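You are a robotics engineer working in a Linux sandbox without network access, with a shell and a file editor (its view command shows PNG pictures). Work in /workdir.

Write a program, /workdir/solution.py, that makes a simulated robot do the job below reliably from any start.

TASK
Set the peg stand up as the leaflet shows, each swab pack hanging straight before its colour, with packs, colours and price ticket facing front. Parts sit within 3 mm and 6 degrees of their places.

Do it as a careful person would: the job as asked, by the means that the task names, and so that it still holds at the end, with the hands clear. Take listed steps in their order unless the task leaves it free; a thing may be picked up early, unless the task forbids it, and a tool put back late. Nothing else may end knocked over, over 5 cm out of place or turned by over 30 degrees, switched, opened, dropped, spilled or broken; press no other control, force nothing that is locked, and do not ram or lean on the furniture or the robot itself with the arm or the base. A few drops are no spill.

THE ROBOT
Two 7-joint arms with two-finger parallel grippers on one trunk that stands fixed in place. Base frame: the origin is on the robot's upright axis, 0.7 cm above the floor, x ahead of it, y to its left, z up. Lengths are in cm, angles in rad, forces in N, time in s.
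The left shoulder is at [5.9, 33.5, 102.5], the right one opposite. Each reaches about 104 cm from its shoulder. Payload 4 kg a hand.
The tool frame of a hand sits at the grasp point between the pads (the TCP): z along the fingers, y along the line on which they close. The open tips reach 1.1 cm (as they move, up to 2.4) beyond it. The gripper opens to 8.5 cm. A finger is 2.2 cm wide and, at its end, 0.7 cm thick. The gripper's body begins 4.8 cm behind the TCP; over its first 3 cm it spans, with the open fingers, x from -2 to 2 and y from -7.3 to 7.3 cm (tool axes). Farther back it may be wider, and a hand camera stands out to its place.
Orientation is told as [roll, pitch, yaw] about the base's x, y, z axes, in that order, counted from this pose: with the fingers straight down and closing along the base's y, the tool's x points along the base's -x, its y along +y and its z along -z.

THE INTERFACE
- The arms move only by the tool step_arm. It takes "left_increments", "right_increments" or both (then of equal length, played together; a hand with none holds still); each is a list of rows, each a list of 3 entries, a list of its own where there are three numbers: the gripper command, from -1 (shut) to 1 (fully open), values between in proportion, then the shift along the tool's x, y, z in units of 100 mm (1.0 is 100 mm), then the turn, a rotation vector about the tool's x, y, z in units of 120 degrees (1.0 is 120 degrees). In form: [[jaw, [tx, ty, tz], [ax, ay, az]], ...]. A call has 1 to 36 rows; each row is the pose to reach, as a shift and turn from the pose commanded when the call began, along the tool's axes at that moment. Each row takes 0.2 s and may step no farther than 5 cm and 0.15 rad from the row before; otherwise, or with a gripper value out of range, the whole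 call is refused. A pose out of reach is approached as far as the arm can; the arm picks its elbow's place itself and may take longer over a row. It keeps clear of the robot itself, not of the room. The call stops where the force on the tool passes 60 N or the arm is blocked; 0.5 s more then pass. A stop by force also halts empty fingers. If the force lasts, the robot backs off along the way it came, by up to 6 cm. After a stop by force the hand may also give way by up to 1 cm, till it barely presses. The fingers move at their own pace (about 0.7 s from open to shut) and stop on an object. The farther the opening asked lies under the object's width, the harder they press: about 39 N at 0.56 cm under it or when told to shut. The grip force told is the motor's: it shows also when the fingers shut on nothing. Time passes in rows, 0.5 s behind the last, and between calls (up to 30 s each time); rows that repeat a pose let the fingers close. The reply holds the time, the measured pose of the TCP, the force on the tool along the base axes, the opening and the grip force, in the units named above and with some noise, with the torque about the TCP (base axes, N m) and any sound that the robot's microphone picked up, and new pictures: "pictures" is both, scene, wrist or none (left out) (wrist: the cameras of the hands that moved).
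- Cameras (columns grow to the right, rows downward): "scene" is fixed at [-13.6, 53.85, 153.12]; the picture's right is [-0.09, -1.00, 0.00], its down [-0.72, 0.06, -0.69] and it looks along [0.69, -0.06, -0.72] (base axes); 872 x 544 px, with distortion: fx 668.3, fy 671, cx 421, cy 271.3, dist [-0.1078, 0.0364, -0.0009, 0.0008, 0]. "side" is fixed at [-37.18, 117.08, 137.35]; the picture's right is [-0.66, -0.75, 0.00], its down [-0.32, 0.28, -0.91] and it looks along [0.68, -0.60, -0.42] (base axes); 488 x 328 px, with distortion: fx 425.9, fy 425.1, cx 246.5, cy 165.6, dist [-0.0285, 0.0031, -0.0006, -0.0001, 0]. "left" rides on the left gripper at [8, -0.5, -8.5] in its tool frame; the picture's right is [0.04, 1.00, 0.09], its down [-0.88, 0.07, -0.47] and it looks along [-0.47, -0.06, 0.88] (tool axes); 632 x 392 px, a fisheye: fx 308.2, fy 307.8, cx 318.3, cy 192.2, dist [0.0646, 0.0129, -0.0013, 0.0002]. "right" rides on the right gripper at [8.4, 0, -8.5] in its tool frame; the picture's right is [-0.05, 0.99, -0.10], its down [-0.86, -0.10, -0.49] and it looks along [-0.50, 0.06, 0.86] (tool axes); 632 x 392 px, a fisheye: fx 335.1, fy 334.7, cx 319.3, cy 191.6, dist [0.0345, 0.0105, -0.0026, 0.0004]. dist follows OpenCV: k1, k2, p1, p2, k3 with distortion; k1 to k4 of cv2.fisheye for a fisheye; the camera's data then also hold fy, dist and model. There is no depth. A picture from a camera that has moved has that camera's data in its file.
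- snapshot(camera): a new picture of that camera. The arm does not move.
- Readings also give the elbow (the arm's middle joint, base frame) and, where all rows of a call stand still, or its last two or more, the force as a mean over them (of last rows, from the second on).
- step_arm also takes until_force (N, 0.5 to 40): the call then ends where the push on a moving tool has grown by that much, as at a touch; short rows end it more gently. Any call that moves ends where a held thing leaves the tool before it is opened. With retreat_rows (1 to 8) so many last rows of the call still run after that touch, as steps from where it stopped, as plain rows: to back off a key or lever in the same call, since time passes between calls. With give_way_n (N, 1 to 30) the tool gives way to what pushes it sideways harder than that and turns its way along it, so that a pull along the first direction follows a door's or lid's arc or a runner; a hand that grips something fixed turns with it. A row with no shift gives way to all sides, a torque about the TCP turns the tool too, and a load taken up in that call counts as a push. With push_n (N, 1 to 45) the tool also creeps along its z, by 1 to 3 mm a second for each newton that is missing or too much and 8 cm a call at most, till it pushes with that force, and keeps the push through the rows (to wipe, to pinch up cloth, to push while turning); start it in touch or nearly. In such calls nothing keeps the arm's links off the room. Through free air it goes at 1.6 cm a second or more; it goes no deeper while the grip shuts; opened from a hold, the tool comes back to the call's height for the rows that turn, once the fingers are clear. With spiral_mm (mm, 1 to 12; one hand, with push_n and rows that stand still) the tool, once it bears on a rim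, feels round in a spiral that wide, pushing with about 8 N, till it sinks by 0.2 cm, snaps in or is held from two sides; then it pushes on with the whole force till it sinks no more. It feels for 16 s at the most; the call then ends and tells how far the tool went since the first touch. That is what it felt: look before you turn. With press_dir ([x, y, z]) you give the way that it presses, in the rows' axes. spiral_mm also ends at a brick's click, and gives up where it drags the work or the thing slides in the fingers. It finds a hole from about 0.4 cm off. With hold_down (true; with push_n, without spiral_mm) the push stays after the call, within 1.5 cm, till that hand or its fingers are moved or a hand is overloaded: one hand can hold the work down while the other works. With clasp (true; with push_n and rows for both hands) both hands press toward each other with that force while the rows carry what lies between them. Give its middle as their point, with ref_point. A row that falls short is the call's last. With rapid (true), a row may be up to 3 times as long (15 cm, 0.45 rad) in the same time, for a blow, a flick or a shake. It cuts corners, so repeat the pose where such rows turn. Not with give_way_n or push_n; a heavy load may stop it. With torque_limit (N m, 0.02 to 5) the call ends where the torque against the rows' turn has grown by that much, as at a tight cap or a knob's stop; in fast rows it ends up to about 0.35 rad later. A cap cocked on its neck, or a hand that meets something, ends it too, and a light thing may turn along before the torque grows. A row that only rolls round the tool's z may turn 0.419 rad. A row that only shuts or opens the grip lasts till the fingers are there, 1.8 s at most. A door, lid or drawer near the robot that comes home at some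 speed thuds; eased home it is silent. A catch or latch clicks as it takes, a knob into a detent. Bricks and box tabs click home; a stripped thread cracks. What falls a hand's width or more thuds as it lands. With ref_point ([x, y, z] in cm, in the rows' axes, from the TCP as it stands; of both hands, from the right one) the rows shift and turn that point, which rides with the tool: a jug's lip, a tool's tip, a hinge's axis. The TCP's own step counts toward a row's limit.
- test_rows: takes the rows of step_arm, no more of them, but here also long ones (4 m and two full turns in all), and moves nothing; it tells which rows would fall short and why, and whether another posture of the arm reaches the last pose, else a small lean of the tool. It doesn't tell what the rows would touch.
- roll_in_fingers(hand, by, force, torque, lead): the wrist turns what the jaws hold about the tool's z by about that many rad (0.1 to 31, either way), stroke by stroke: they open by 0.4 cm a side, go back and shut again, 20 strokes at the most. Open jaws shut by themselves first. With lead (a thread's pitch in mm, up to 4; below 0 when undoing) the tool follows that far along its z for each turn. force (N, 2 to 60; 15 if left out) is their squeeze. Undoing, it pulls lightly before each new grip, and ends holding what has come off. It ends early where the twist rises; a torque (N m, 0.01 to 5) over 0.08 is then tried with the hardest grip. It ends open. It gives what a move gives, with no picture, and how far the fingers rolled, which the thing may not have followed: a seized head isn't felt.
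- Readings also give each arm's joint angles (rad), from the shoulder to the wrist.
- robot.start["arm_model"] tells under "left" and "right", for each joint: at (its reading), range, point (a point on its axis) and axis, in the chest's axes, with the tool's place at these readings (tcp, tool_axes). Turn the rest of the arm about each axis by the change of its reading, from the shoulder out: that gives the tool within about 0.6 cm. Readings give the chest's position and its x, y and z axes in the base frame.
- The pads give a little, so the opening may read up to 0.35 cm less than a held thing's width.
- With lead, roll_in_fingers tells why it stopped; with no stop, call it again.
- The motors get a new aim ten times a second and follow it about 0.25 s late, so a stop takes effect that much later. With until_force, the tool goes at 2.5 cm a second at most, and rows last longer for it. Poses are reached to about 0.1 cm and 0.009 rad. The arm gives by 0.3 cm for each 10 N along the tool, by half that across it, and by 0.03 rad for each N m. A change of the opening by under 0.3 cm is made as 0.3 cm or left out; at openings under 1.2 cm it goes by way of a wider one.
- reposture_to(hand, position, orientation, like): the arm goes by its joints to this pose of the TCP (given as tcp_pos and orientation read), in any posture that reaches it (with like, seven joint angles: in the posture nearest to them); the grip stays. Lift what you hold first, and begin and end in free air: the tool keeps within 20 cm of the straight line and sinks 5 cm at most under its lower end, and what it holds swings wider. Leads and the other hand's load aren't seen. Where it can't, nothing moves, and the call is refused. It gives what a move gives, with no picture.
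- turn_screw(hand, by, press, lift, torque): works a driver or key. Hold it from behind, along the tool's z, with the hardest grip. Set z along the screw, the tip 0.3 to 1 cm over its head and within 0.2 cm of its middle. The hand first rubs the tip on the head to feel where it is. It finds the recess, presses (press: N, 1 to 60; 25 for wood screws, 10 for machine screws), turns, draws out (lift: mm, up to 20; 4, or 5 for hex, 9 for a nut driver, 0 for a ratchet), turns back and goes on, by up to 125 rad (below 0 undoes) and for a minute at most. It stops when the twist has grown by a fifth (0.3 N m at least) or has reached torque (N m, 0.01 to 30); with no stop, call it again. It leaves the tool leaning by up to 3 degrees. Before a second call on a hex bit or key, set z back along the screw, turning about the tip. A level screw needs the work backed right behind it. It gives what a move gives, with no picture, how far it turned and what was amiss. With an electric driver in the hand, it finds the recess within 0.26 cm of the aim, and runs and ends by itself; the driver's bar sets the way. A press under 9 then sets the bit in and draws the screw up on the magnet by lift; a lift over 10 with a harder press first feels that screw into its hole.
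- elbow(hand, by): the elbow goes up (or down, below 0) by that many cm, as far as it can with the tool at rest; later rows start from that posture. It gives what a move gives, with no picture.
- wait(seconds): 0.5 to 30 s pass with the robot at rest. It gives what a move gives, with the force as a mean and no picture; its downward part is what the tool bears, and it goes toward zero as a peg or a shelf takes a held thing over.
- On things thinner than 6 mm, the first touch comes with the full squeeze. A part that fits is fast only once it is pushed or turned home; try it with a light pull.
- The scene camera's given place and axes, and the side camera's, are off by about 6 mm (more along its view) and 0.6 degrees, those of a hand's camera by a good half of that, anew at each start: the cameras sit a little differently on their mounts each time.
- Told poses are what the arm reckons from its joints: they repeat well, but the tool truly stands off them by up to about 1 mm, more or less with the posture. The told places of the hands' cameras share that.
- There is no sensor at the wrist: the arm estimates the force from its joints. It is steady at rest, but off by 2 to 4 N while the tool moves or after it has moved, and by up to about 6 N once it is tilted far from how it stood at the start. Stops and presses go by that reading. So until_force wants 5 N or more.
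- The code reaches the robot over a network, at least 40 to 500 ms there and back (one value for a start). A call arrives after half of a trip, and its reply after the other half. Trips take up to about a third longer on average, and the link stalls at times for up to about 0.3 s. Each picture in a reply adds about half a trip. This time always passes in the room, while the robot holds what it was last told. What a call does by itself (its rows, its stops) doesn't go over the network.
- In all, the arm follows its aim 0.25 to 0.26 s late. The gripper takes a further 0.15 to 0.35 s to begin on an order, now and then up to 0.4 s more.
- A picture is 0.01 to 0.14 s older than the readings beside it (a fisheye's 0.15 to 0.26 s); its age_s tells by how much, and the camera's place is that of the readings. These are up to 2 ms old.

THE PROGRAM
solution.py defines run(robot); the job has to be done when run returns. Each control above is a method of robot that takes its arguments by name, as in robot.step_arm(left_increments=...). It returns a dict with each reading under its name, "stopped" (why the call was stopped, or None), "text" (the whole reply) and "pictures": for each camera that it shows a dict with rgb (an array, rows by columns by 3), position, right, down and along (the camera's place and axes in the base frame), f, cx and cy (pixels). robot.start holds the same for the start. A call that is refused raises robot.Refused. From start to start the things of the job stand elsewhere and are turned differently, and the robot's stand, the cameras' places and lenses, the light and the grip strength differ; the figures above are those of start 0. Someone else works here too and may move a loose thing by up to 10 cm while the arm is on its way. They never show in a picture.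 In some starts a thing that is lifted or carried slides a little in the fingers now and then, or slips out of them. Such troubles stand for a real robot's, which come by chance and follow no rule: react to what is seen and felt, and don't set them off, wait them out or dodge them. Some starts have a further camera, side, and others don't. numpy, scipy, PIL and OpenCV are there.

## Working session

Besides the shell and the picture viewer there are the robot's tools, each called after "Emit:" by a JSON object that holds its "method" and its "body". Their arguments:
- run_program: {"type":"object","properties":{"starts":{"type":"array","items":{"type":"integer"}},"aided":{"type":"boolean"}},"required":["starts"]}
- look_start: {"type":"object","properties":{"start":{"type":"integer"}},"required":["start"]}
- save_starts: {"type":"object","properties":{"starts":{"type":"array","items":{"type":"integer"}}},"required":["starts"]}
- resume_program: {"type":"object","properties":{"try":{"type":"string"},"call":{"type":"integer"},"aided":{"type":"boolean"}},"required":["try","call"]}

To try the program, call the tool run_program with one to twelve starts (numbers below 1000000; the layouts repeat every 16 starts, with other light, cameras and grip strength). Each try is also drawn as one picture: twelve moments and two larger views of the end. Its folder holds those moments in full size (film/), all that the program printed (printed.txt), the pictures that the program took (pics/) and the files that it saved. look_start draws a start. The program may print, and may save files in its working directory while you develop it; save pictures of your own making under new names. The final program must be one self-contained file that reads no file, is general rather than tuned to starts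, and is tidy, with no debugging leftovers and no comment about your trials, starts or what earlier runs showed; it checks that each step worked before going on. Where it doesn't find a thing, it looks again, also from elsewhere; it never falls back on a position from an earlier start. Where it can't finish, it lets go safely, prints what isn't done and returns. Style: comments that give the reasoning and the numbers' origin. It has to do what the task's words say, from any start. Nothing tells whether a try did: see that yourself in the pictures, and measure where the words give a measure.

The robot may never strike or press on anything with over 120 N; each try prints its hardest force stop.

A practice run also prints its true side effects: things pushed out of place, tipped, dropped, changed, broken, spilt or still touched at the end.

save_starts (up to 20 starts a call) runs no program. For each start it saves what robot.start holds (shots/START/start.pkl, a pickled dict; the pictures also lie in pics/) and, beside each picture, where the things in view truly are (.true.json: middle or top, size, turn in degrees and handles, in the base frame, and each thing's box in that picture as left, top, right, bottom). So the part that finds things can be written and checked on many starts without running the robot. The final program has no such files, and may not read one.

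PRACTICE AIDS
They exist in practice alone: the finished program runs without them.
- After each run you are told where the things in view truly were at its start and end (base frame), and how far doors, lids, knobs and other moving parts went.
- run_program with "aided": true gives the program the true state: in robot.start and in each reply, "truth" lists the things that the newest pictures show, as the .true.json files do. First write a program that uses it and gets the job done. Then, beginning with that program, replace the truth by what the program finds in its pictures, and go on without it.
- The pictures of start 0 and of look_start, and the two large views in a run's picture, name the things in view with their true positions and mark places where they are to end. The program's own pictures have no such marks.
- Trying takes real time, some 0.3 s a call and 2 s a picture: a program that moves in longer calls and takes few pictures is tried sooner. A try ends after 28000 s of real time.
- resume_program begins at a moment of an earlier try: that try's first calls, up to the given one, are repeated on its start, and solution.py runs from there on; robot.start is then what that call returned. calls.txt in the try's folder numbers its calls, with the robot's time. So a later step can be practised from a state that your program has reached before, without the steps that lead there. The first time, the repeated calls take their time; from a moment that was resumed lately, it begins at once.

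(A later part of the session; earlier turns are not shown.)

```bash
cd /workdir && cat mk.sh; cat src/0_head.py src/a_geom.py src/b_models.py src/c_vision.py
```

```text
cd /workdir; cat src/a_geom.py src/b_models.py src/c_vision.py src/c_fit.py src/c_find.py src/d_arm.py src/e_bench.py src/f_job.py > tmp/all.py
(cat tmp/all.py; echo "RESUME='$1'"; cat src/z_dev.py) > tmp/lib.py; cp tmp/lib.py solution.py
"""Sets up the peg stand: panel, hooks, swab packs and price ticket, in the leaflet's order.

The left hand does the job by its own camera. Each part has a model of boxes, whose outlines are
fitted to the pictures: on the bench, in the fingers and on the stand. The last millimetres go by
touch. A part that has fallen is looked for and taken anew, if need be with the right hand's help.
"""
import contextlib
import itertools

import cv2
import numpy as np
from scipy import ndimage
from scipy.spatial.transform import Rotation

# ---------------------------------------------------------------- geometry
# Poses are 4 x 4 matrices, lengths are in cm and angles in rad.

X, Y, Z = np.eye(3)
inv = np.linalg.inv
norm = np.linalg.norm


def cost_of(option):
    """Options are tuples that begin with their cost."""
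    return option[0]


def unit(v):
    return v / (norm(v, axis=-1, keepdims=True) + 1e-12)


def pose(place=(0, 0, 0), axes=np.eye(3)):
    T = np.eye(4)
    T[:3, :3], T[:3, 3] = axes, place
    return T


def shift(x=0.0, y=0.0, z=0.0):
    return pose((x, y, z))


def turn(vector, about=(0, 0, 0)):
    """The turn by a rotation vector about a point."""
    R = cv2.Rodrigues(np.array(vector, float))[0]
    return pose(about - R @ about, R)


def nudge(v):
    """The pose of six numbers: a shift and a rotation vector."""
    return pose(v[:3]) @ turn(v[3:6])


def rotvec(T):
    return Rotation.from_matrix(T[:3, :3]).as_rotvec()


def apply(T, points):
    return np.asarray(points, float) @ T[:3, :3].T + T[:3, 3]


def heading(v):
    return np.arctan2(v[1], v[0])


def level(angle):
    """The level unit vector with this heading."""
    return np.array([np.cos(angle), np.sin(angle), 0.0])


def wrap(angle):
    return (angle + np.pi) % (2 * np.pi) - np.pi


def frame(place, z, x):
    """The pose with this z axis and its x axis as near as can be to x."""
    z = unit(np.asarray(z, float))
    x = unit(x - z * (z @ x))
    return pose(place, np.c_[x, np.cross(z, x), z])


def between(A, B, step, angle, sink=np.inf):
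    """Poses on the straight way from A (left out) to B, at most step and angle apart, and each
    at most sink under the one before."""
    way, spin = B[:3, 3] - A[:3, 3], rotvec(inv(A) @ B)
    n = int(max(norm(way) / step, norm(spin) / angle, -way[2] / sink)) + 1
    return [pose(way * k / n) @ A @ turn(spin * k / n) for k in range(1, n + 1)]


class Boxes:
    """A set of oriented boxes: the poses of their middles, and their half sizes."""

    def __init__(self, poses, halves):
        self.poses, self.halves = np.reshape(poses, (-1, 4, 4)), np.reshape(halves, (-1, 3))

    @staticmethod
    def spanning(*spans):
        """Each span is (x from, x to, y from, y to, z from, z to)."""
        spans = np.reshape(spans, (-1, 3, 2))
        return Boxes([pose(m) for m in spans.mean(2)], np.ptp(spans, axis=2) / 2)

    def __add__(self, other):
        return Boxes(np.r_[self.poses, other.poses], np.r_[self.halves, other.halves])

    def at(self, T):
        return Boxes(T @ self.poses, self.halves)

    def grown(self, by):
        return Boxes(self.poses, self.halves + by)

    def corners(self):
        signs = np.array(list(itertools.product((-1, 1), repeat=3)))
        return np.concatenate([apply(T, signs * h) for T, h in zip(self.poses, self.halves)])

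    def hold(self, points):
        """Which points lie in a box."""
        local = (np.asarray(points) - self.poses[:, None, :3, 3]) @ self.poses[:, :3, :3]
        return (abs(local) <= self.halves[:, None]).all(2).any(0)

    def edges(self, step):
        """Pieces of the whole's outer edges: middle, extent and the two faces' normals."""
        for (T, half), i, signs in itertools.product(zip(self.poses, self.halves), range(3),
                                                     itertools.product((-1, 1), repeat=2)):
            faces = np.delete(T[:3, :3].T, i, 0) * np.c_[[*signs]]
            n = int(2 * half[i] / step) + 2
            for t in np.linspace(-half[i], half[i], 2 * n + 1)[1::2]:
                point = T[:3, 3] + np.delete(half, i) @ faces + t * T[:3, i]
                if not self.hold(point + 0.001 * np.array([(1, 1), (1, -1), (-1, 1)]) @ faces).any():
                    yield point, T[:3, i] * 2 * half[i] / n, faces

    def gap(self, other):
        """The least room between two sets, by separating axes; below 0 where they overlap."""
        if not len(self.poses) or not len(other.poses):
            return np.inf
        a, b = np.broadcast_arrays(self.poses[:, None, :3, :3].swapaxes(2, 3),
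                                   other.poses[None, :, :3, :3].swapaxes(2, 3))
        crossed = np.cross(a[:, :, :, None], b[:, :, None]).reshape(*a.shape[:2], 9, 3)
        # The small addend gives parallel edges, which have no cross product, a valid axis.
        axes = np.concatenate([a, b, unit(crossed + 1e-6)], axis=2)
        apart = other.poses[None, :, :3, 3] - self.poses[:, None, :3, 3]
        room = (abs(axes @ apart[..., None])[..., 0]
                - (abs(axes @ a.swapaxes(2, 3)) * self.halves[:, None, None]).sum(3)
                - (abs(axes @ b.swapaxes(2, 3)) * other.halves[None, :, None]).sum(3))
        return room.max(2).min()

    def hide(self, points, eye):
        """Which points have a box between them and the eye."""
        axes, middles = self.poses[:, :3, :3], self.poses[:, None, :3, 3]
        start, way = (points - middles) @ axes, (eye - points) @ axes + 1e-12
        ends = np.stack([(s * self.halves[:, None] - start) / way for s in (-1, 1)])
        enter, leave = ends.min(0).max(2), ends.max(0).min(2)
        return (np.maximum(enter, 0) < np.minimum(leave, 1)).any(0)


NO_BOXES = Boxes([], [])


class Failed(Exception):
    """A step did not work; the text says what was seen or felt."""


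class Hopeless(Failed):
    """The same, where another attempt would go just the same way."""


# ---------------------------------------------------------------- the kit
# Sizes are measured on the kit at full size; a kit may be some percent smaller throughout.
# A part's frame has its origin amid its underside, its front toward -y and z up. The board's
# frame is that of the foot, which lies between stops amid the board.

FOOT_TOP, BOARD_THICKNESS = 2.6, 0.9
WALL_X = 50                             # the bench ends at a wall, this far to the right
PANEL_Y, TICKET_Y = 3.5, -4.8           # the middles of the two slots
NOTCHES, NOTCH_WIDTH = (-6.6, 0.0, 6.6), 2.1
NOTCH_FLOOR, HOOK_SLOT = 17.4, 1.8      # over the panel's and the hook's underside
PEG = np.array([(0, -0.94, 0.9), (0, -5.87, 1.33)])     # root and tip
PEG_RADIUS, PACK_HOLE = 0.24, 9.9
COLOURS = ("blue", "green", "orange")
QUARTER = np.pi / 2


class Part:
    """A thing made of boxes in one or more paints, with points along its edges.

    stances are the turns in which it may rest, each with the height at which its paint shows best.
    """

    def __init__(self, name, scale, step, bevel, stances=(), peg=False, clear=(), bare=0, **spans):
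        self.name, self.kind, self.paint = name, name.split()[-1], next(iter(spans))
        painted = {paint: Boxes.spanning(*np.multiply(s, scale)) for paint, s in spans.items()}
        self.boxes = self.solid = sum(painted.values(), Boxes.spanning(*np.multiply(clear, scale)))
        edges = [(point - bevel * faces.sum(0), along, faces, bevel, paint)
                 for paint in painted for point, along, faces in painted[paint].edges(step)]
        if peg:
            root, tip = PEG * scale
            edges += [(p, side * (tip - root) / 13, side * np.array([X, Z]), PEG_RADIUS * scale, "steel")
                      for p in np.linspace(root, tip, 14)[1:-1] for side in (-1, 1)]
            edges += [(tip + PEG_RADIUS * side, 2 * PEG_RADIUS * np.cross(side, Y), np.array([side, -Y]), 0, "steel")
                      for side in (X, -X, Z, -Z)]
            self.solid += Boxes(frame((root + tip) / 2, tip - root, X),
                                [PEG_RADIUS] * 2 + [norm(tip - root) / 2])
        self.points, self.along, self.faces, self.radius, self.paints = map(np.array, zip(*edges))
        self.bare = self.points[:, 2] >= bare * scale
        self.size = np.ptp(self.boxes.corners(), axis=0)
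        self.middle = Z * self.size[2] / 2
        self.focus = self.middle + Z * bare * scale / 2
        self.stances = [(self.resting(turn(spin)), height * scale) for spin, height in stances]

    def resting(self, spin):
        """The pose with this turn, the focus over the origin and the lowest corner level with it."""
        T = spin @ pose(-self.focus)
        return shift(z=-self.solid.at(T).corners()[:, 2].min()) @ T

    def outline(self, eye):
        """Points on the outlines seen from there, their lines, their ways outward, their paints."""
        sight = eye - self.points
        peg = (self.paints == "steel") & (self.radius > 0)
        outward = unit(np.cross(self.along, sight))
        outward[~peg & ((outward * self.faces.sum(1)).sum(1) < 0)] *= -1
        points = self.points + outward * self.radius[:, None]
        seen = peg | ((self.faces @ sight[..., None] > 0).sum((1, 2)) == 1)
        # An edge counts only if the line of sight grazes it and meets the part nowhere else.
        grazed = self.points + (0.02 + np.sqrt(2) * self.radius[:, None]) * outward
        seen &= (self.paints == "slot") | ~self.boxes.hide(2 * grazed - eye, eye)
        return points[seen], self.along[seen], outward[seen], self.paints[seen]


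class Kit:
    """The parts, and the fittings of the board, at one scale."""

    def __init__(self, scale):
        self.scale = scale
        on_top = (FOOT_TOP, FOOT_TOP + 0.01)
        self.foot = Part("foot", scale, 0.9, 0, brown=[(-10.93, 10.93, -5.93, 5.93, 0, FOOT_TOP)],
                         slot=[(-9.55, 9.55, PANEL_Y - 0.45, PANEL_Y + 0.45, *on_top),
                               (-6.05, 6.05, TICKET_Y - 0.2, TICKET_Y + 0.2, *on_top)])
        teeth = np.r_[-9.5, np.add.outer(NOTCHES, (-NOTCH_WIDTH / 2, NOTCH_WIDTH / 2)).ravel(), 9.5].reshape(-1, 2)
        self.panel = Part("panel", scale, 0.5, 0.1, [(0 * X, 16.5)], bare=3,
                          white=[(-9.5, 9.5, -0.4, 0.4, 0, NOTCH_FLOOR)]
                          + [(*x, -0.4, 0.4, NOTCH_FLOOR, 19) for x in teeth])
        self.hook = Part("hook", scale, 0.35, 0.17, peg=True,
                         stances=[(QUARTER * v, 1.4) for v in (0 * X, Y, -Y, -X, 2 * X)],
                         black=[(-1, 1, -0.94, 0.94, HOOK_SLOT, 3.8), (-1, 1, 0.44, 0.94, 0, HOOK_SLOT),
                                (-1, 1, -0.94, -0.44, 0, HOOK_SLOT)])
        self.packs = {colour: Part(colour + " pack", scale, 0.4, 0.03, [(0 * X, 9.7)], bare=8.6,
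                                   clear=[(-2.2, 2.2, -1.5, -0.1, 0.4, 8.2)],
                                   **{colour: [(-2.73, 2.73, -0.1, 0.1, 0, 11.06)]}) for colour in COLOURS}
        self.ticket = Part("ticket", scale, 0.4, 0.05, [(0 * X, 2.8)], bare=1.5,
                           yellow=[(-6, 6, -0.15, 0.15, 0, 4)])
        # Middle, half size and height of: the racks of panel and ticket, the hooks' rail, the
        # packs' holders and the stops round the foot.
        fittings = [(-25, 9.5, 10.3, 1.15, 2), (-25, 2, 6.8, 0.95, 1.2), (-25, -5, 8.5, 0.4, 2.6),
                    (19, 6.8, 3.6, 1.55, 2), (19, -8.2, 3.6, 1.55, 2), (30.5, -0.7, 3.6, 1.55, 2),
                    (0, 0, 11.9, 6.9, 0.7)]
        self.fittings = self.foot.boxes + Boxes.spanning(
            *scale * np.array([(x - a, x + a, y - b, y + b, 0, h) for x, y, a, b, h in fittings]))
        # Behind the board stands the leaflet, leaning back by 20 degrees.
        self.leaflet = Boxes.spanning((-20, 50, 0, 9, 0, 29)).at(shift(y=19) @ turn(-0.35 * X))
        self.ground = Boxes.spanning(scale * np.array([-37, 37, -14, 14, -5, 0]),
                                     (-200, 200, -30, 200, -50, -BOARD_THICKNESS * scale),
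                                     (WALL_X, 200, -200, 200, -50, 200))

    def named(self, name):
        return next(part for part in (self.panel, self.hook, self.ticket, *self.packs.values()) if part.name == name)

    def keep_leaflet_behind(self, points):
        """The leaflet's place is a safe guess, which gives way to what is seen to lie there."""
        local = apply(inv(self.leaflet.poses[0]), points[points[:, 0] > -15])
        self.leaflet.poses = self.leaflet.poses @ shift(y=np.max(local[:, 1] + self.leaflet.halves[0, 1] + 1, initial=0))

    def floor(self, points):
        """The height of the bench, the board or the foot under these points of the board's frame."""
        x, y = abs(np.moveaxis(points, -1, 0)[:2]) / self.scale
        return self.scale * (FOOT_TOP * ((x < 11) & (y < 6)) - BOARD_THICKNESS * ((x > 37) | (y > 14)))


# ---------------------------------------------------------------- pictures

USUAL_PALETTE = np.float32([(200, 200, 200), (158, 140, 112), (118, 142, 138)])


def sample(image, pixels):
    """The image's values at these pixels (..., 2)."""
    flat = pixels.reshape(len(pixels), -1, 2).astype(np.float32)
    values = cv2.remap(image, flat, None, cv2.INTER_LINEAR)
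    return values.reshape(pixels.shape[:-1] + image.shape[2:])


class View:
    """A picture with its lens and the camera's pose; a hand's picture also has the tool's."""

    def __init__(self, picture, tool=None, opening=None):
        self.rgb = cv2.GaussianBlur(np.asarray(picture["rgb"], np.float32), (0, 0), 0.7)
        left, _, right = np.linalg.svd(np.c_[picture["right"], picture["down"], picture["along"]])
        self.told = pose(picture["position"], left @ right)
        self.focal = np.array([picture["f"], picture.get("fy", picture["f"])])
        self.centre = np.array([picture["cx"], picture["cy"]])
        self.dist = np.array(picture.get("dist", np.zeros(5)))
        self.fisheye = picture.get("model") == "fisheye"
        self.tool = tool
        self.fingers = NO_BOXES if tool is None else finger_boxes(opening).at(tool)
        self.correct(np.eye(4), USUAL_PALETTE)

    def correct(self, mount, palette):
        """Take in how the camera truly sits, and how it shows white paper, the board and the bench."""
        self.camera, self.palette, self.maps = self.told @ mount, palette, {}
        self.white = palette[0]  #dev
        return self

    def lens(self, points):
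        """The pixels of points that are given in the camera's frame."""
        x, y, z = np.moveaxis(points, -1, 0)
        k = self.dist
        if self.fisheye:
            r = np.hypot(x, y) + 1e-9
            t = np.minimum(np.arctan2(r, z), 1.5)
            gain = t * (1 + t * t * (k[0] + t * t * (k[1] + t * t * (k[2] + t * t * k[3])))) / r
            flat = x * gain, y * gain
        else:
            x, y = x / np.maximum(z, 1), y / np.maximum(z, 1)
            r2 = np.minimum(x * x + y * y, 1.5)     # the polynomial holds only over the picture
            gain = 1 + r2 * (k[0] + r2 * (k[1] + r2 * k[4])) + 2 * (k[2] * y + k[3] * x)
            flat = x * gain + k[3] * r2, y * gain + k[2] * r2
        return np.stack(flat, -1) * self.focal + self.centre

    def pixels(self, points):
        return self.lens(apply(inv(self.camera), points))

    def shows(self, pixels, border=3):
        size = np.array(self.rgb.shape[1::-1])
        return ((pixels > border) & (pixels < size - 1 - border)).all(-1)

    def likeness(self, paint):
        if paint not in self.maps:
            self.maps[paint] = likeness(self.rgb, self.palette, paint).astype(np.float32)
        return self.maps[paint]

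    def paint_at(self, paint, points):
        """Two numbers for each point: its likeness to the paint and 1, or zeros if it is unseen."""
        if (paint, "seen") not in self.maps:
            seen = np.ones(self.rgb.shape[:2], np.float32)
            for corners in self.pixels(self.fingers.corners()).reshape(-1, 8, 2):
                cv2.fillConvexPoly(seen, cv2.convexHull(corners.astype(np.int32)), 0)
            self.maps[paint, "seen"] = np.dstack([self.likeness(paint) * seen, seen])
        return sample(self.maps[paint, "seen"], self.pixels(points))


def plane(T, xs, ys):
    """The points of a grid in T's x-y plane, as rows (y) by columns (x)."""
    x, y = np.meshgrid(xs, ys)
    return apply(T, np.stack([x, y, 0 * x], -1))


def tints(rgb):
    """Logarithms of red over green and of green over blue: shade and exposure drop out."""
    logs = np.log(rgb + 6)
    return logs[..., :2] - logs[..., 1:]


def likeness(rgb, palette, paint):
    """How much these colours look like a paint (about 0 to 1).

    The limits lie between the tints measured on the parts and on what is round them: wood at
    (0.10, 0.21), the foot at (0.30, 0.14), the bench at (-0.18, 0.03), all greys near zero.
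    """
    def ramp(value, none, full):
        return ((value - none) / (full - none)).clip(0, 1)

    def tinge(grey):
        """How far the tints are from this grey; board and bench count as 0.22, however pale."""
        off, backdrops = tints(rgb) - grey, tints(palette[1:]) - grey
        return np.maximum(0.8 * norm(off, axis=-1), 0.22 * (off @ backdrops.T / (backdrops ** 2).sum(1)).max(-1))

    rgb, palette = rgb * 200 / palette[0], palette * 200 / palette[0]
    red, yellow = np.moveaxis(tints(rgb), -1, 0)
    light = np.log((rgb.mean(-1) + 6) / 160)        # zero for the wood
    return {
        "brown": lambda: -np.log(rgb[..., 1] + 10),
        "slot": lambda: -np.log(rgb[..., 0] + 10),
        "white": lambda: ramp(tinge((-0.015, -0.025)), 0.17, 0.05) * ramp(light, -1.3, -0.4),
        "striped": lambda: np.max([likeness(rgb, palette, one) for one in ("white",) + COLOURS], 0),
        "steel": lambda: ramp(tinge((-0.015, -0.025)), 0.17, 0.05) * ramp(light, -1.2, -0.5),
        # Deep shade takes on the tint of what lights it, so the darker, the more tinge is allowed.
        "black": lambda: ramp(light, 0.15, -0.55) * ramp(
            tinge((-0.02, -0.07)) + 0.3 * (light + 0.75).clip(-0.7, 0), 0.17, 0.08),
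        "blue": lambda: ramp(yellow, -0.1, -0.35) * ramp(red, -0.05, -0.25),
        "green": lambda: ramp(yellow - red, 0.35, 0.8) * ramp(red, -0.1, -0.3),
        "orange": lambda: ramp(yellow + red, 0.55, 1.0) * ramp(red, 0.2, 0.35),
        "yellow": lambda: ramp(yellow - 1.5 * red, 0.12, 0.5) * ramp(abs(red - 0.11), 0.28, 0.17),
    }[paint]()


def rough_boards(views, shoulder, heights):
    """Likely poses of the board, best first: a dark red foot amid pale wood on a green bench.

    Each picture is laid flat at each height and correlated with that pattern of tints, which a
    colour cast doesn't change. The pictures agree only at the true height.
    """
    cell = 1.5
    grid = np.arange(-110, 110, cell)
    x, y = abs(np.array(np.meshgrid(np.arange(-28, 29) * cell, np.arange(-12, 13) * cell)))
    wood, foot = (x < 35.5) & (y < 13.5), (x < 10.6) & (y < 5.8)
    pattern = np.float32([(-0.25, 0.15), (0.18, 0.40), (0.50, 0.20)])[wood * 1 + foot]
    pattern -= pattern.mean((0, 1))
    found = []
    for z in heights:
        flat = pose((*shoulder[:2], z))
        layers = []
        for view in views:
            pixels = view.pixels(plane(flat, grid, grid))
            tint = tints(cv2.blur(view.rgb, (5, 5)))
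            layers.append(sample((tint - np.median(tint, (0, 1))).clip(-0.7, 0.7), pixels))
        merged = np.mean(layers, 0)
        for yaw in np.radians(np.arange(0, 180, 3)):
            turned = sample(merged, (plane(turn(yaw * Z), grid, grid)[..., :2] - grid[0]) / cell)
            score = cv2.matchTemplate(turned, pattern, cv2.TM_CCORR)
            _, best, _, (col, row) = cv2.minMaxLoc(score)
            T = flat @ turn(yaw * Z) @ shift(grid[col + 28], grid[row + 12])
            # The pattern is the same both ways round; the stand's front is toward the robot.
            found.append((best, T if apply(inv(T), shoulder)[1] < 0 else T @ turn(np.pi * Z)))
    return [T for _, T in sorted(found, key=lambda f: -f[0])]
```

```bash
cd /workdir && cat src/c_fit.py src/c_find.py src/d_arm.py
```

```text
def trace(part, T, view, reach, others):
    """Look for the part's outline up to reach pixels to either side of where it is expected.

    Gives the outline's points that were found, the normals there, the pixels at which they were
    found, their weights, and the weight of all the points that should have shown.
    """
    eye = view.camera[:3, 3]
    points, along, outward, paints = part.outline(apply(inv(T), eye))
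    pixels, ahead, beside = (view.pixels(apply(T, points + 0.01 * d)) for d in (0, along, outward))
    clear = view.shows(pixels) & ~(others + view.fingers).hide(apply(T, points), eye)
    if not clear.any():
        return points[clear], pixels[clear], pixels[clear], np.zeros(0), 0
    tangent = unit(ahead - pixels)
    normal = tangent[:, ::-1] * (1, -1)
    normal *= np.sign((normal * (beside - pixels)).sum(1, keepdims=True))
    steps = np.arange(-reach - 2, reach + 2.1, 0.5)
    lines = pixels[:, None] + normal[:, None] * steps[:, None]
    colour = np.sqrt(sum(sample(view.rgb, lines + k * tangent[:, None]) for k in (-1, 0, 1)) / 3)
    like = np.zeros(lines.shape[:2])
    for paint in set(paints):
        like[paints == paint] = sample(view.likeness(paint), lines[paints == paint])
    # An outline is a step in colour (over 2 px) at which the part's paint ends (over 4 px).
    step = norm(colour[:, 6:-2] - colour[:, 2:-6], axis=2) * view.shows(lines[:, 4:-4])
    ends = (like[:, :-8] - like[:, 8:]).clip(0, 0.5)
    peak = (step[:, 1:-1] >= step[:, :-2]) & (step[:, 1:-1] > step[:, 2:])
    merit = (np.minimum(step, 3) * ends * np.exp(-(steps[4:-4] / reach) ** 2))[:, 1:-1] * peak
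    rows, best = np.arange(len(points)), merit.argmax(1) + 1
    before, at, after = (step[rows, best + k] for k in (-1, 0, 1))
    offset = steps[best + 4] + 0.25 * (after - before) / np.maximum(2 * at - before - after, 1e-6)
    found = clear & (merit.max(1) > 0.03)
    # Points along some 30 px of an edge err alike, so together they count as one.
    weights = (norm(ahead - pixels, axis=1) / 0.01 / 30).clip(0.03, 0.5)
    pixels += normal * offset[:, None]
    return points[found], normal[found], pixels[found], weights[found], weights[clear].sum()


def fit(part, views, place, doubt, reaches, others=NO_BOXES, mount=None):
    """Fit the numbers x of the pose place(x) to the part's outlines in the views.

    x starts at zero, give or take doubt. With mount(x) the camera's mount is fitted too. Gives x
    and the share of the outline that lies within about 1.2 px of an edge in the pictures.
    """
    # A last, hidden number tells by how many pixels blur and bevels widen or narrow the part.
    x, doubt = np.zeros(len(doubt) + 1), np.r_[doubt, 0.5]

    def errors(x):
        T, out = place(x[:-1]), []
        for view, (points, normal, pixels, *_) in zip(views, traces):
            if mount:
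                view.camera = view.told @ mount(x[:-1])
            out.append(((view.pixels(apply(T, points)) - pixels) * normal).sum(1))
        return np.concatenate(out) + x[-1]

    for reach in reaches:
        traces = [trace(part, place(x[:-1]), view, reach, others) for view in views]
        weights = np.concatenate([traced[3] for traced in traces])
        slopes = np.array([errors(x + d) - errors(x) for d in 1e-5 * np.eye(len(x))]) / 1e-5
        for spread in np.maximum(reach * np.array([0.5, 0.3, 0.2, 0.15, 0.15]), 0.4):
            error = errors(x)
            weighted = slopes * weights / (spread ** 2 + error ** 2)    # Cauchy's: drops outliers
            x = x - np.linalg.solve(weighted @ slopes.T + np.diag(doubt ** -2),
                                    weighted @ error + x / doubt ** 2)
        error = errors(x)
    fit.bias = x[-1]  #dev
    return x[:-1], weights @ (1 / (1 + (error / 1.2) ** 2)) / max(sum(traced[4] for traced in traces), 1)


def cover(part, views, poses):
    """For each pose: how much more of the part's paints lies just inside its edges than outside."""
    scores = []
    for paint in sorted(set(part.paints)):
        some = np.flatnonzero((part.paints == paint) & part.bare)
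        some = some[np.linspace(0, len(some) - 1, min(len(some), 36)).astype(int)]
        outward = part.faces[some].sum(1)
        inset = np.minimum(0.3, part.size / 2) * (paint != "steel")
        probes = np.r_[part.points[some] - inset * outward, part.points[some] + 0.7 * outward]
        points = (probes @ poses[:, :3, :3].swapaxes(1, 2) + poses[:, None, :3, 3])
        sums = sum(view.paint_at(paint, points) for view in views).reshape(len(poses), 2, -1, 2).sum(2)
        inside, outside = (sums[..., 0] / (sums[..., 1] + 0.3 * len(some))).T
        scores.append(inside - outside)
    return np.mean(scores, 0)


def spots(paint, views, points, radius, rises):
    """The grid points round which, at one of these rises, all views show the paint for so many
    cells but no farther; the clearest come first."""
    def agreement(rise):
        like, seen = np.moveaxis([view.paint_at(paint, points + rise * Z) for view in views], -1, 0)
        return (np.sqrt(like).sum(0) / (seen.sum(0) + 0.3)) ** 2 * (seen.sum(0) > 1.5)

    agreed = np.max([agreement(rise) for rise in rises], 0)
    blob = ndimage.gaussian_filter(agreed, radius, mode="constant") - ndimage.gaussian_filter(agreed, 4.2 * radius)
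    peaks = (blob == ndimage.maximum_filter(blob, int(5 * radius))) & (blob > max(0.02, blob.max() / 5))
    return points[peaks][np.argsort(-blob[peaks])]


def search(part, views, T, rise, tilt, lowest):
    """The best covered poses near T, turned any way about the vertical: three distinct ones.

    A climb starts from each of many headings and takes ever smaller random steps, of which it
    keeps the best. The worse climbs drop out on the way, and so do those that meet a better one.
    rise and tilt tell how free the part is that way, lowest(points) how low its focus may be.
    """
    random = np.random.default_rng(0)
    T = T @ pose(part.focus)
    poses = np.array([turn(a * Z, T[:3, 3]) for a in np.radians(np.arange(0, 360, 8))]) @ T
    for wide, keep, apart in ((0.6, 45, 0), (0.45, 45, 0), (0.3, 25, 0.03), (0.25, 12, 0.08), (0.2, 7, 0.15),
                              (0.15, 4, 0.25), (0.1, 3, 0.3), (0.1, 3, 0.3), (0.05, 3, 0.3)):
        tries = np.repeat(poses, 20, 0)
        noise = wide * random.normal(size=(len(tries), 7)) * (np.arange(len(tries)) % 20 > 0)[:, None]
        tries[:, :3, :3] = Rotation.from_rotvec(noise[:, 3:6] * (tilt, tilt, 0.2)).as_matrix() @ tries[:, :3, :3]
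        tries[:, :3, 3] += noise[:, :3] * (1, 1, rise) + noise[:, 6:] * tries[:, :3, 0] * (part.size[0] / 2 - 1)
        tries[:, 2, 3] = np.maximum(tries[:, 2, 3], lowest(tries[:, :3, 3]))
        score = cover(part, views, tries @ pose(-part.focus)).reshape(-1, 20)
        best = 20 * np.arange(len(poses)) + score.argmax(1)
        poses = tries[best[np.argsort(-score.max(1))]]
        axes = poses[:, :3, :3].reshape(-1, 9)
        poses = poses[~np.tril(axes @ axes.T > 1 + 2 * np.cos(apart), -1).any(1)][:keep]
    return poses @ pose(-part.focus)


def refine(part, views, T, others, doubt, about=(0, 0, 0), reaches=(8, 5, 3, 2)):
    """T fitted to the part's outlines, and the share of them that fits."""
    def place(x):
        return T @ pose(x[:3]) @ turn(x[3:], about)

    x, share = fit(part, views, place, doubt, reaches, others)
    return place(x), share


def share_of(fitted):
    return fitted[1]


def frontness(part, views, T):
    """Above zero if the flat part at T has its front forward: backs are plain, fronts are not."""
    wide, _, high = part.size
    plain = 0.04            # the tint spreads by about 0.01 on a back and 0.15 on a front
    votes = [], []
    for view in views:
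        aside = unit(apply(inv(T), view.camera[:3, 3]) - part.middle)[1]
        # A ticket's print lies over its middle; its back has to be plain under that too.
        band = (0.38 if aside > 0 else 0.55, 0.62) if part.kind == "ticket" else (0.35, 0.7)
        face = plane(T @ turn(QUARTER * X), np.linspace(-0.33, 0.33, 40) * wide, np.linspace(*band, 8) * high)
        pixels = view.pixels(face)
        clear = view.shows(pixels) & ~view.fingers.hide(face.reshape(-1, 3), view.camera[:3, 3]).reshape(8, -1)
        if abs(aside) > 0.25 and clear.mean() > 0.4:
            busy = tints(sample(view.rgb, pixels)[clear])[:, 0].std()
            votes[int(aside > 0)].append(np.log(busy / plain))
    return np.mean(votes[0] or 0) - np.mean(votes[1] or 0)


def stripes(views, T, scale):
    """The colours under the notches of the panel at T, from left to right."""
    def likeness_under(x, colour):
        points = apply(T, scale * np.linspace((x, -0.4, 5), (x, -0.4, 12), 8))
        return sum(view.paint_at(colour, points)[:, 0].sum() for view in views)

    return max(itertools.permutations(COLOURS), key=lambda order: sum(map(likeness_under, NOTCHES, order)))


# ---------------------------------------------------------------- the arm

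FULL_OPENING = 8.5
FINGERS_DOWN = np.diag([-1.0, 1, -1])               # the tool's axes at orientation zero
ROW_STEP, ROW_ANGLE, MOST_ROWS = 3.5, 0.14, 36      # a row may go 5 cm and 0.15 rad
# A stop comes 0.25 s late, and what stands on the bench can't yield downward: so that way is slow.
ROW_SINK = 1.5


def tip_reach(opening):
    """How far the tips stand beyond the TCP: they swing on links, 1.1 cm open, 2.4 cm shut."""
    return np.sqrt(5.75 ** 2 - (opening / 2 - 0.55) ** 2) - 3.3


def finger_boxes(opening):
    """Both fingers in the tool frame, as pictures show them: tip, root and the link behind it."""
    y, z = opening / 2, tip_reach(opening)
    joint, knuckle = np.array([0, y + 1.3, z - 4.3]), np.array([0, 5.5 + 0.23 * y, z - 9.9])
    finger = (Boxes.spanning((-1.1, 1.1, y, y + 0.75, z - 0.7, z),
                             (-1.1, 1.1, y, y + 1.35, z - 4.0, z - 0.7),
                             (-1.4, 1.4, y - 0.3, y + 1.5, z - 6.5, z - 4.0))
              + Boxes(frame((joint + knuckle) / 2, joint - knuckle, X),
                      (1.5, 0.85, norm(joint - knuckle) / 2 + 0.3)))
    return finger + finger.at(turn(np.pi * Z))


def hand_boxes(opening):
    """The fingers, the palm, the wrist, the plug and the housing on its sides, and the camera."""
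    return finger_boxes(opening) + Boxes.spanning(
        (-2, 2, -4.3, 4.3, -10.3, -4.8), (-3.8, 3.8, -3.8, 3.8, -34, -10.3),
        (-5.4, -3, -1.7, 1.7, -12, -8.4), (3, 7.7, -4.6, 4.6, -16.5, -14.1),
        (5.5, 10.5, -2, 2, -12.3, -7.8))


class Arm:
    """An arm and its last readings."""

    def __init__(self, robot, side):
        self.robot, self.side, self.jaw = robot, side, 1.0
        # The right arm counts its rolling joints the other way; here both count as the left does.
        self.signs = np.resize((1 if side == "left" else -1, 1), 7)
        self.note(robot.start)
        model = robot.start["arm_model"][side]
        points = np.array(model["point"] + [model["tcp"]]) + robot.start["chest position"]
        self.shoulder = np.r_[points[0, :2], points[1, 2]]
        self.upper, self.fore, self.hand = (norm(points[i + 2] - points[i]) for i in (1, 3, 5))
        self.limits = np.array(model["range"])

    def note(self, reply):
        spin = Rotation.from_euler("xyz", reply[self.side + "_orientation"]).as_matrix()
        self.tool = self.aim = pose(reply[self.side + "_tcp_pos"], spin @ FINGERS_DOWN)
        self.opening = reply[self.side + "_width"]
        self.force = np.array(reply[self.side + "_contact_force"])  #dev
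        self.joints = self.signs * reply[self.side + "_joint angles"]
        self.stopped = reply["stopped"]

    # -- what the arm can reach

    def wrist(self, T):
        """The wrist's place, from the shoulder, with the tool at T."""
        return T[:3, 3] - self.hand * T[:3, 2] - self.shoulder

    def posture(self, T, like=None):
        """The handiest joint angles for T and their strain; None and infinity if out of reach.

        The arm is taken as ball joint, hinge, ball joint (true to about 1 cm), with turns about
        z and y by turns. The third joint is free, so its values are tried one by one.
        """
        w = self.wrist(T)
        bend = (w @ w - self.upper ** 2 - self.fore ** 2) / (2 * self.upper * self.fore)
        if abs(bend) > 0.98:
            return None, np.inf
        q3 = np.linspace(-1.5, 1.5, 31)
        q4 = np.full_like(q3, np.arccos(bend))
        out, aside = self.fore * np.sin(q4) * (np.cos(q3), np.sin(q3))
        ahead = np.sqrt(np.maximum(w[0] ** 2 + w[1] ** 2 - aside ** 2, 0))
        q2 = np.arctan2(ahead, w[2]) - np.arctan2(out, self.upper + self.fore * bend)
        q1 = np.arctan2(aside, ahead) - heading(w)
        forearm = (Rotation.from_euler("ZY", np.c_[-q1, q2])
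                   * Rotation.from_euler("ZY", np.c_[q3, q4]))
        M = forearm.inv().as_matrix() @ T[:3, :3]
        q5, q7 = np.arctan2(M[:, 1, 2], M[:, 0, 2]), np.arctan2(-M[:, 2, 1], M[:, 2, 0])
        q6 = np.arccos(M[:, 2, 2].clip(-1, 1))
        q = np.r_[np.c_[q1, q2, q3, q4, q5, q6, q7],
                  np.c_[q1, q2, q3, q4, wrap(q5 + np.pi), -q6, wrap(q7 + np.pi)]]
        strain = np.where(np.tile(ahead, 2) > 3, self.strain(q), np.inf)
        best = np.argmin(strain if like is None else strain + 2 * ((q - like) ** 2).sum(1))
        return (q[best], strain[best]) if np.isfinite(strain[best]) else (None, np.inf)

    def strain(self, q):
        """Low with the elbow up, the forearm unrolled and every joint far from its ends."""
        spare = np.minimum(q - self.limits[:, 0], self.limits[:, 1] - q)
        near_end = (np.maximum(0.5 - spare, 0) ** 2).sum(-1)
        strain = q[..., 2] ** 2 + 0.5 * q[..., 4] ** 2 + 0.08 * q[..., 6] ** 2 + 12 * near_end
        return np.where(spare.min(-1) > 0.03, strain, np.inf)

    def within_reach(self, T):
        """T, shifted level as far as needed for an elbow that is neither straight nor folded."""
        w = self.wrist(T)
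        least, most = (np.sqrt(max(d ** 2 - w[2] ** 2, 15 ** 2))
                       for d in (26.5, self.upper + self.fore - 2))
        out = norm(w[:2])
        return pose(level(heading(w)) * (np.clip(out, least, most) - out)) @ T

    # -- moving

    def play(self, poses, **options):
        """Run through the poses, one a row; False if something stopped the arm.

        Rows count from the pose last commanded, the aim. It is known as long as the arm got there.
        """
        for first in range(0, len(poses), MOST_ROWS):
            goals = poses[first:first + MOST_ROWS]
            rows = [[self.jaw, (S[:3, 3] / 10).tolist(), (rotvec(S) / np.radians(120)).tolist()]
                    for S in inv(self.aim) @ goals]
            self.note(self.robot.step_arm(**{self.side + "_increments": rows}, **options))
            if self.stopped:
                return False
            if self.is_at(goals[-1]):
                self.aim = goals[-1]
        return True

    def line(self, *goals, step=ROW_STEP, angle=ROW_ANGLE, **options):
        """Go straight from goal to goal."""
        legs = zip((self.aim,) + goals, goals)
        return self.play([T for A, B in legs for T in between(A, B, step, angle, ROW_SINK)], **options)

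    def follow(self, *goals):
        """The same where nothing should be in the way."""
        if not self.line(*goals):
            raise Failed(f"the arm {self.stopped}")

    def is_at(self, T):
        return norm(T[:3, 3] - self.tool[:3, 3]) < 0.8 and norm(rotvec(inv(T) @ self.tool)) < 0.05

    def grip(self, opening):
        self.jaw = float(np.clip(2 * opening / FULL_OPENING - 1, -1, 1))
        self.play([self.aim] * 2)

    def swing(self, A, B):
        """Poses from A to B round the shoulder, turning the way that the last joint allows."""
        def split(T):
            across = np.cross(-Z, T[:3, 2])
            lean = unit(across) * np.arctan2(norm(across), -T[2, 2])
            outward = heading(self.wrist(T))        # where the last joint is in mid range
            twist = outward + wrap(heading((turn(-lean) @ T)[:3, 0]) - outward)
            place = T[:3, 3] - self.shoulder
            return np.r_[lean, twist, heading(place), norm(place[:2]), place[2]]

        a, b = split(A), split(B)
        d = b - a
        length = norm([d[4] * max(a[5], b[5]), d[5], d[6]])
        n = int(max(length / ROW_STEP, (norm(d[:3]) + abs(d[3])) / ROW_ANGLE)) + 1
        return [self.within_reach(pose(self.shoulder + v[5] * level(v[4]) + v[6] * Z) @ turn(v[:3])
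                                  @ frame((0, 0, 0), -Z, level(v[3])))
                for v in np.linspace(a, b, n + 1)[1:-1]] + [B]

    def reposture(self, T, joints):
        """Go to T by the joints, ending near these angles; nothing moves if that is refused."""
        spin = Rotation.from_matrix(T[:3, :3] @ FINGERS_DOWN).as_euler("xyz")
        log("reposture", self.joints, joints, self.is_at(T))  #dev
        with contextlib.suppress(self.robot.Refused):
            self.note(self.robot.reposture_to(hand=self.side, position=T[:3, 3].tolist(),
                                              orientation=spin.tolist(), like=(self.signs * joints).tolist()))
```

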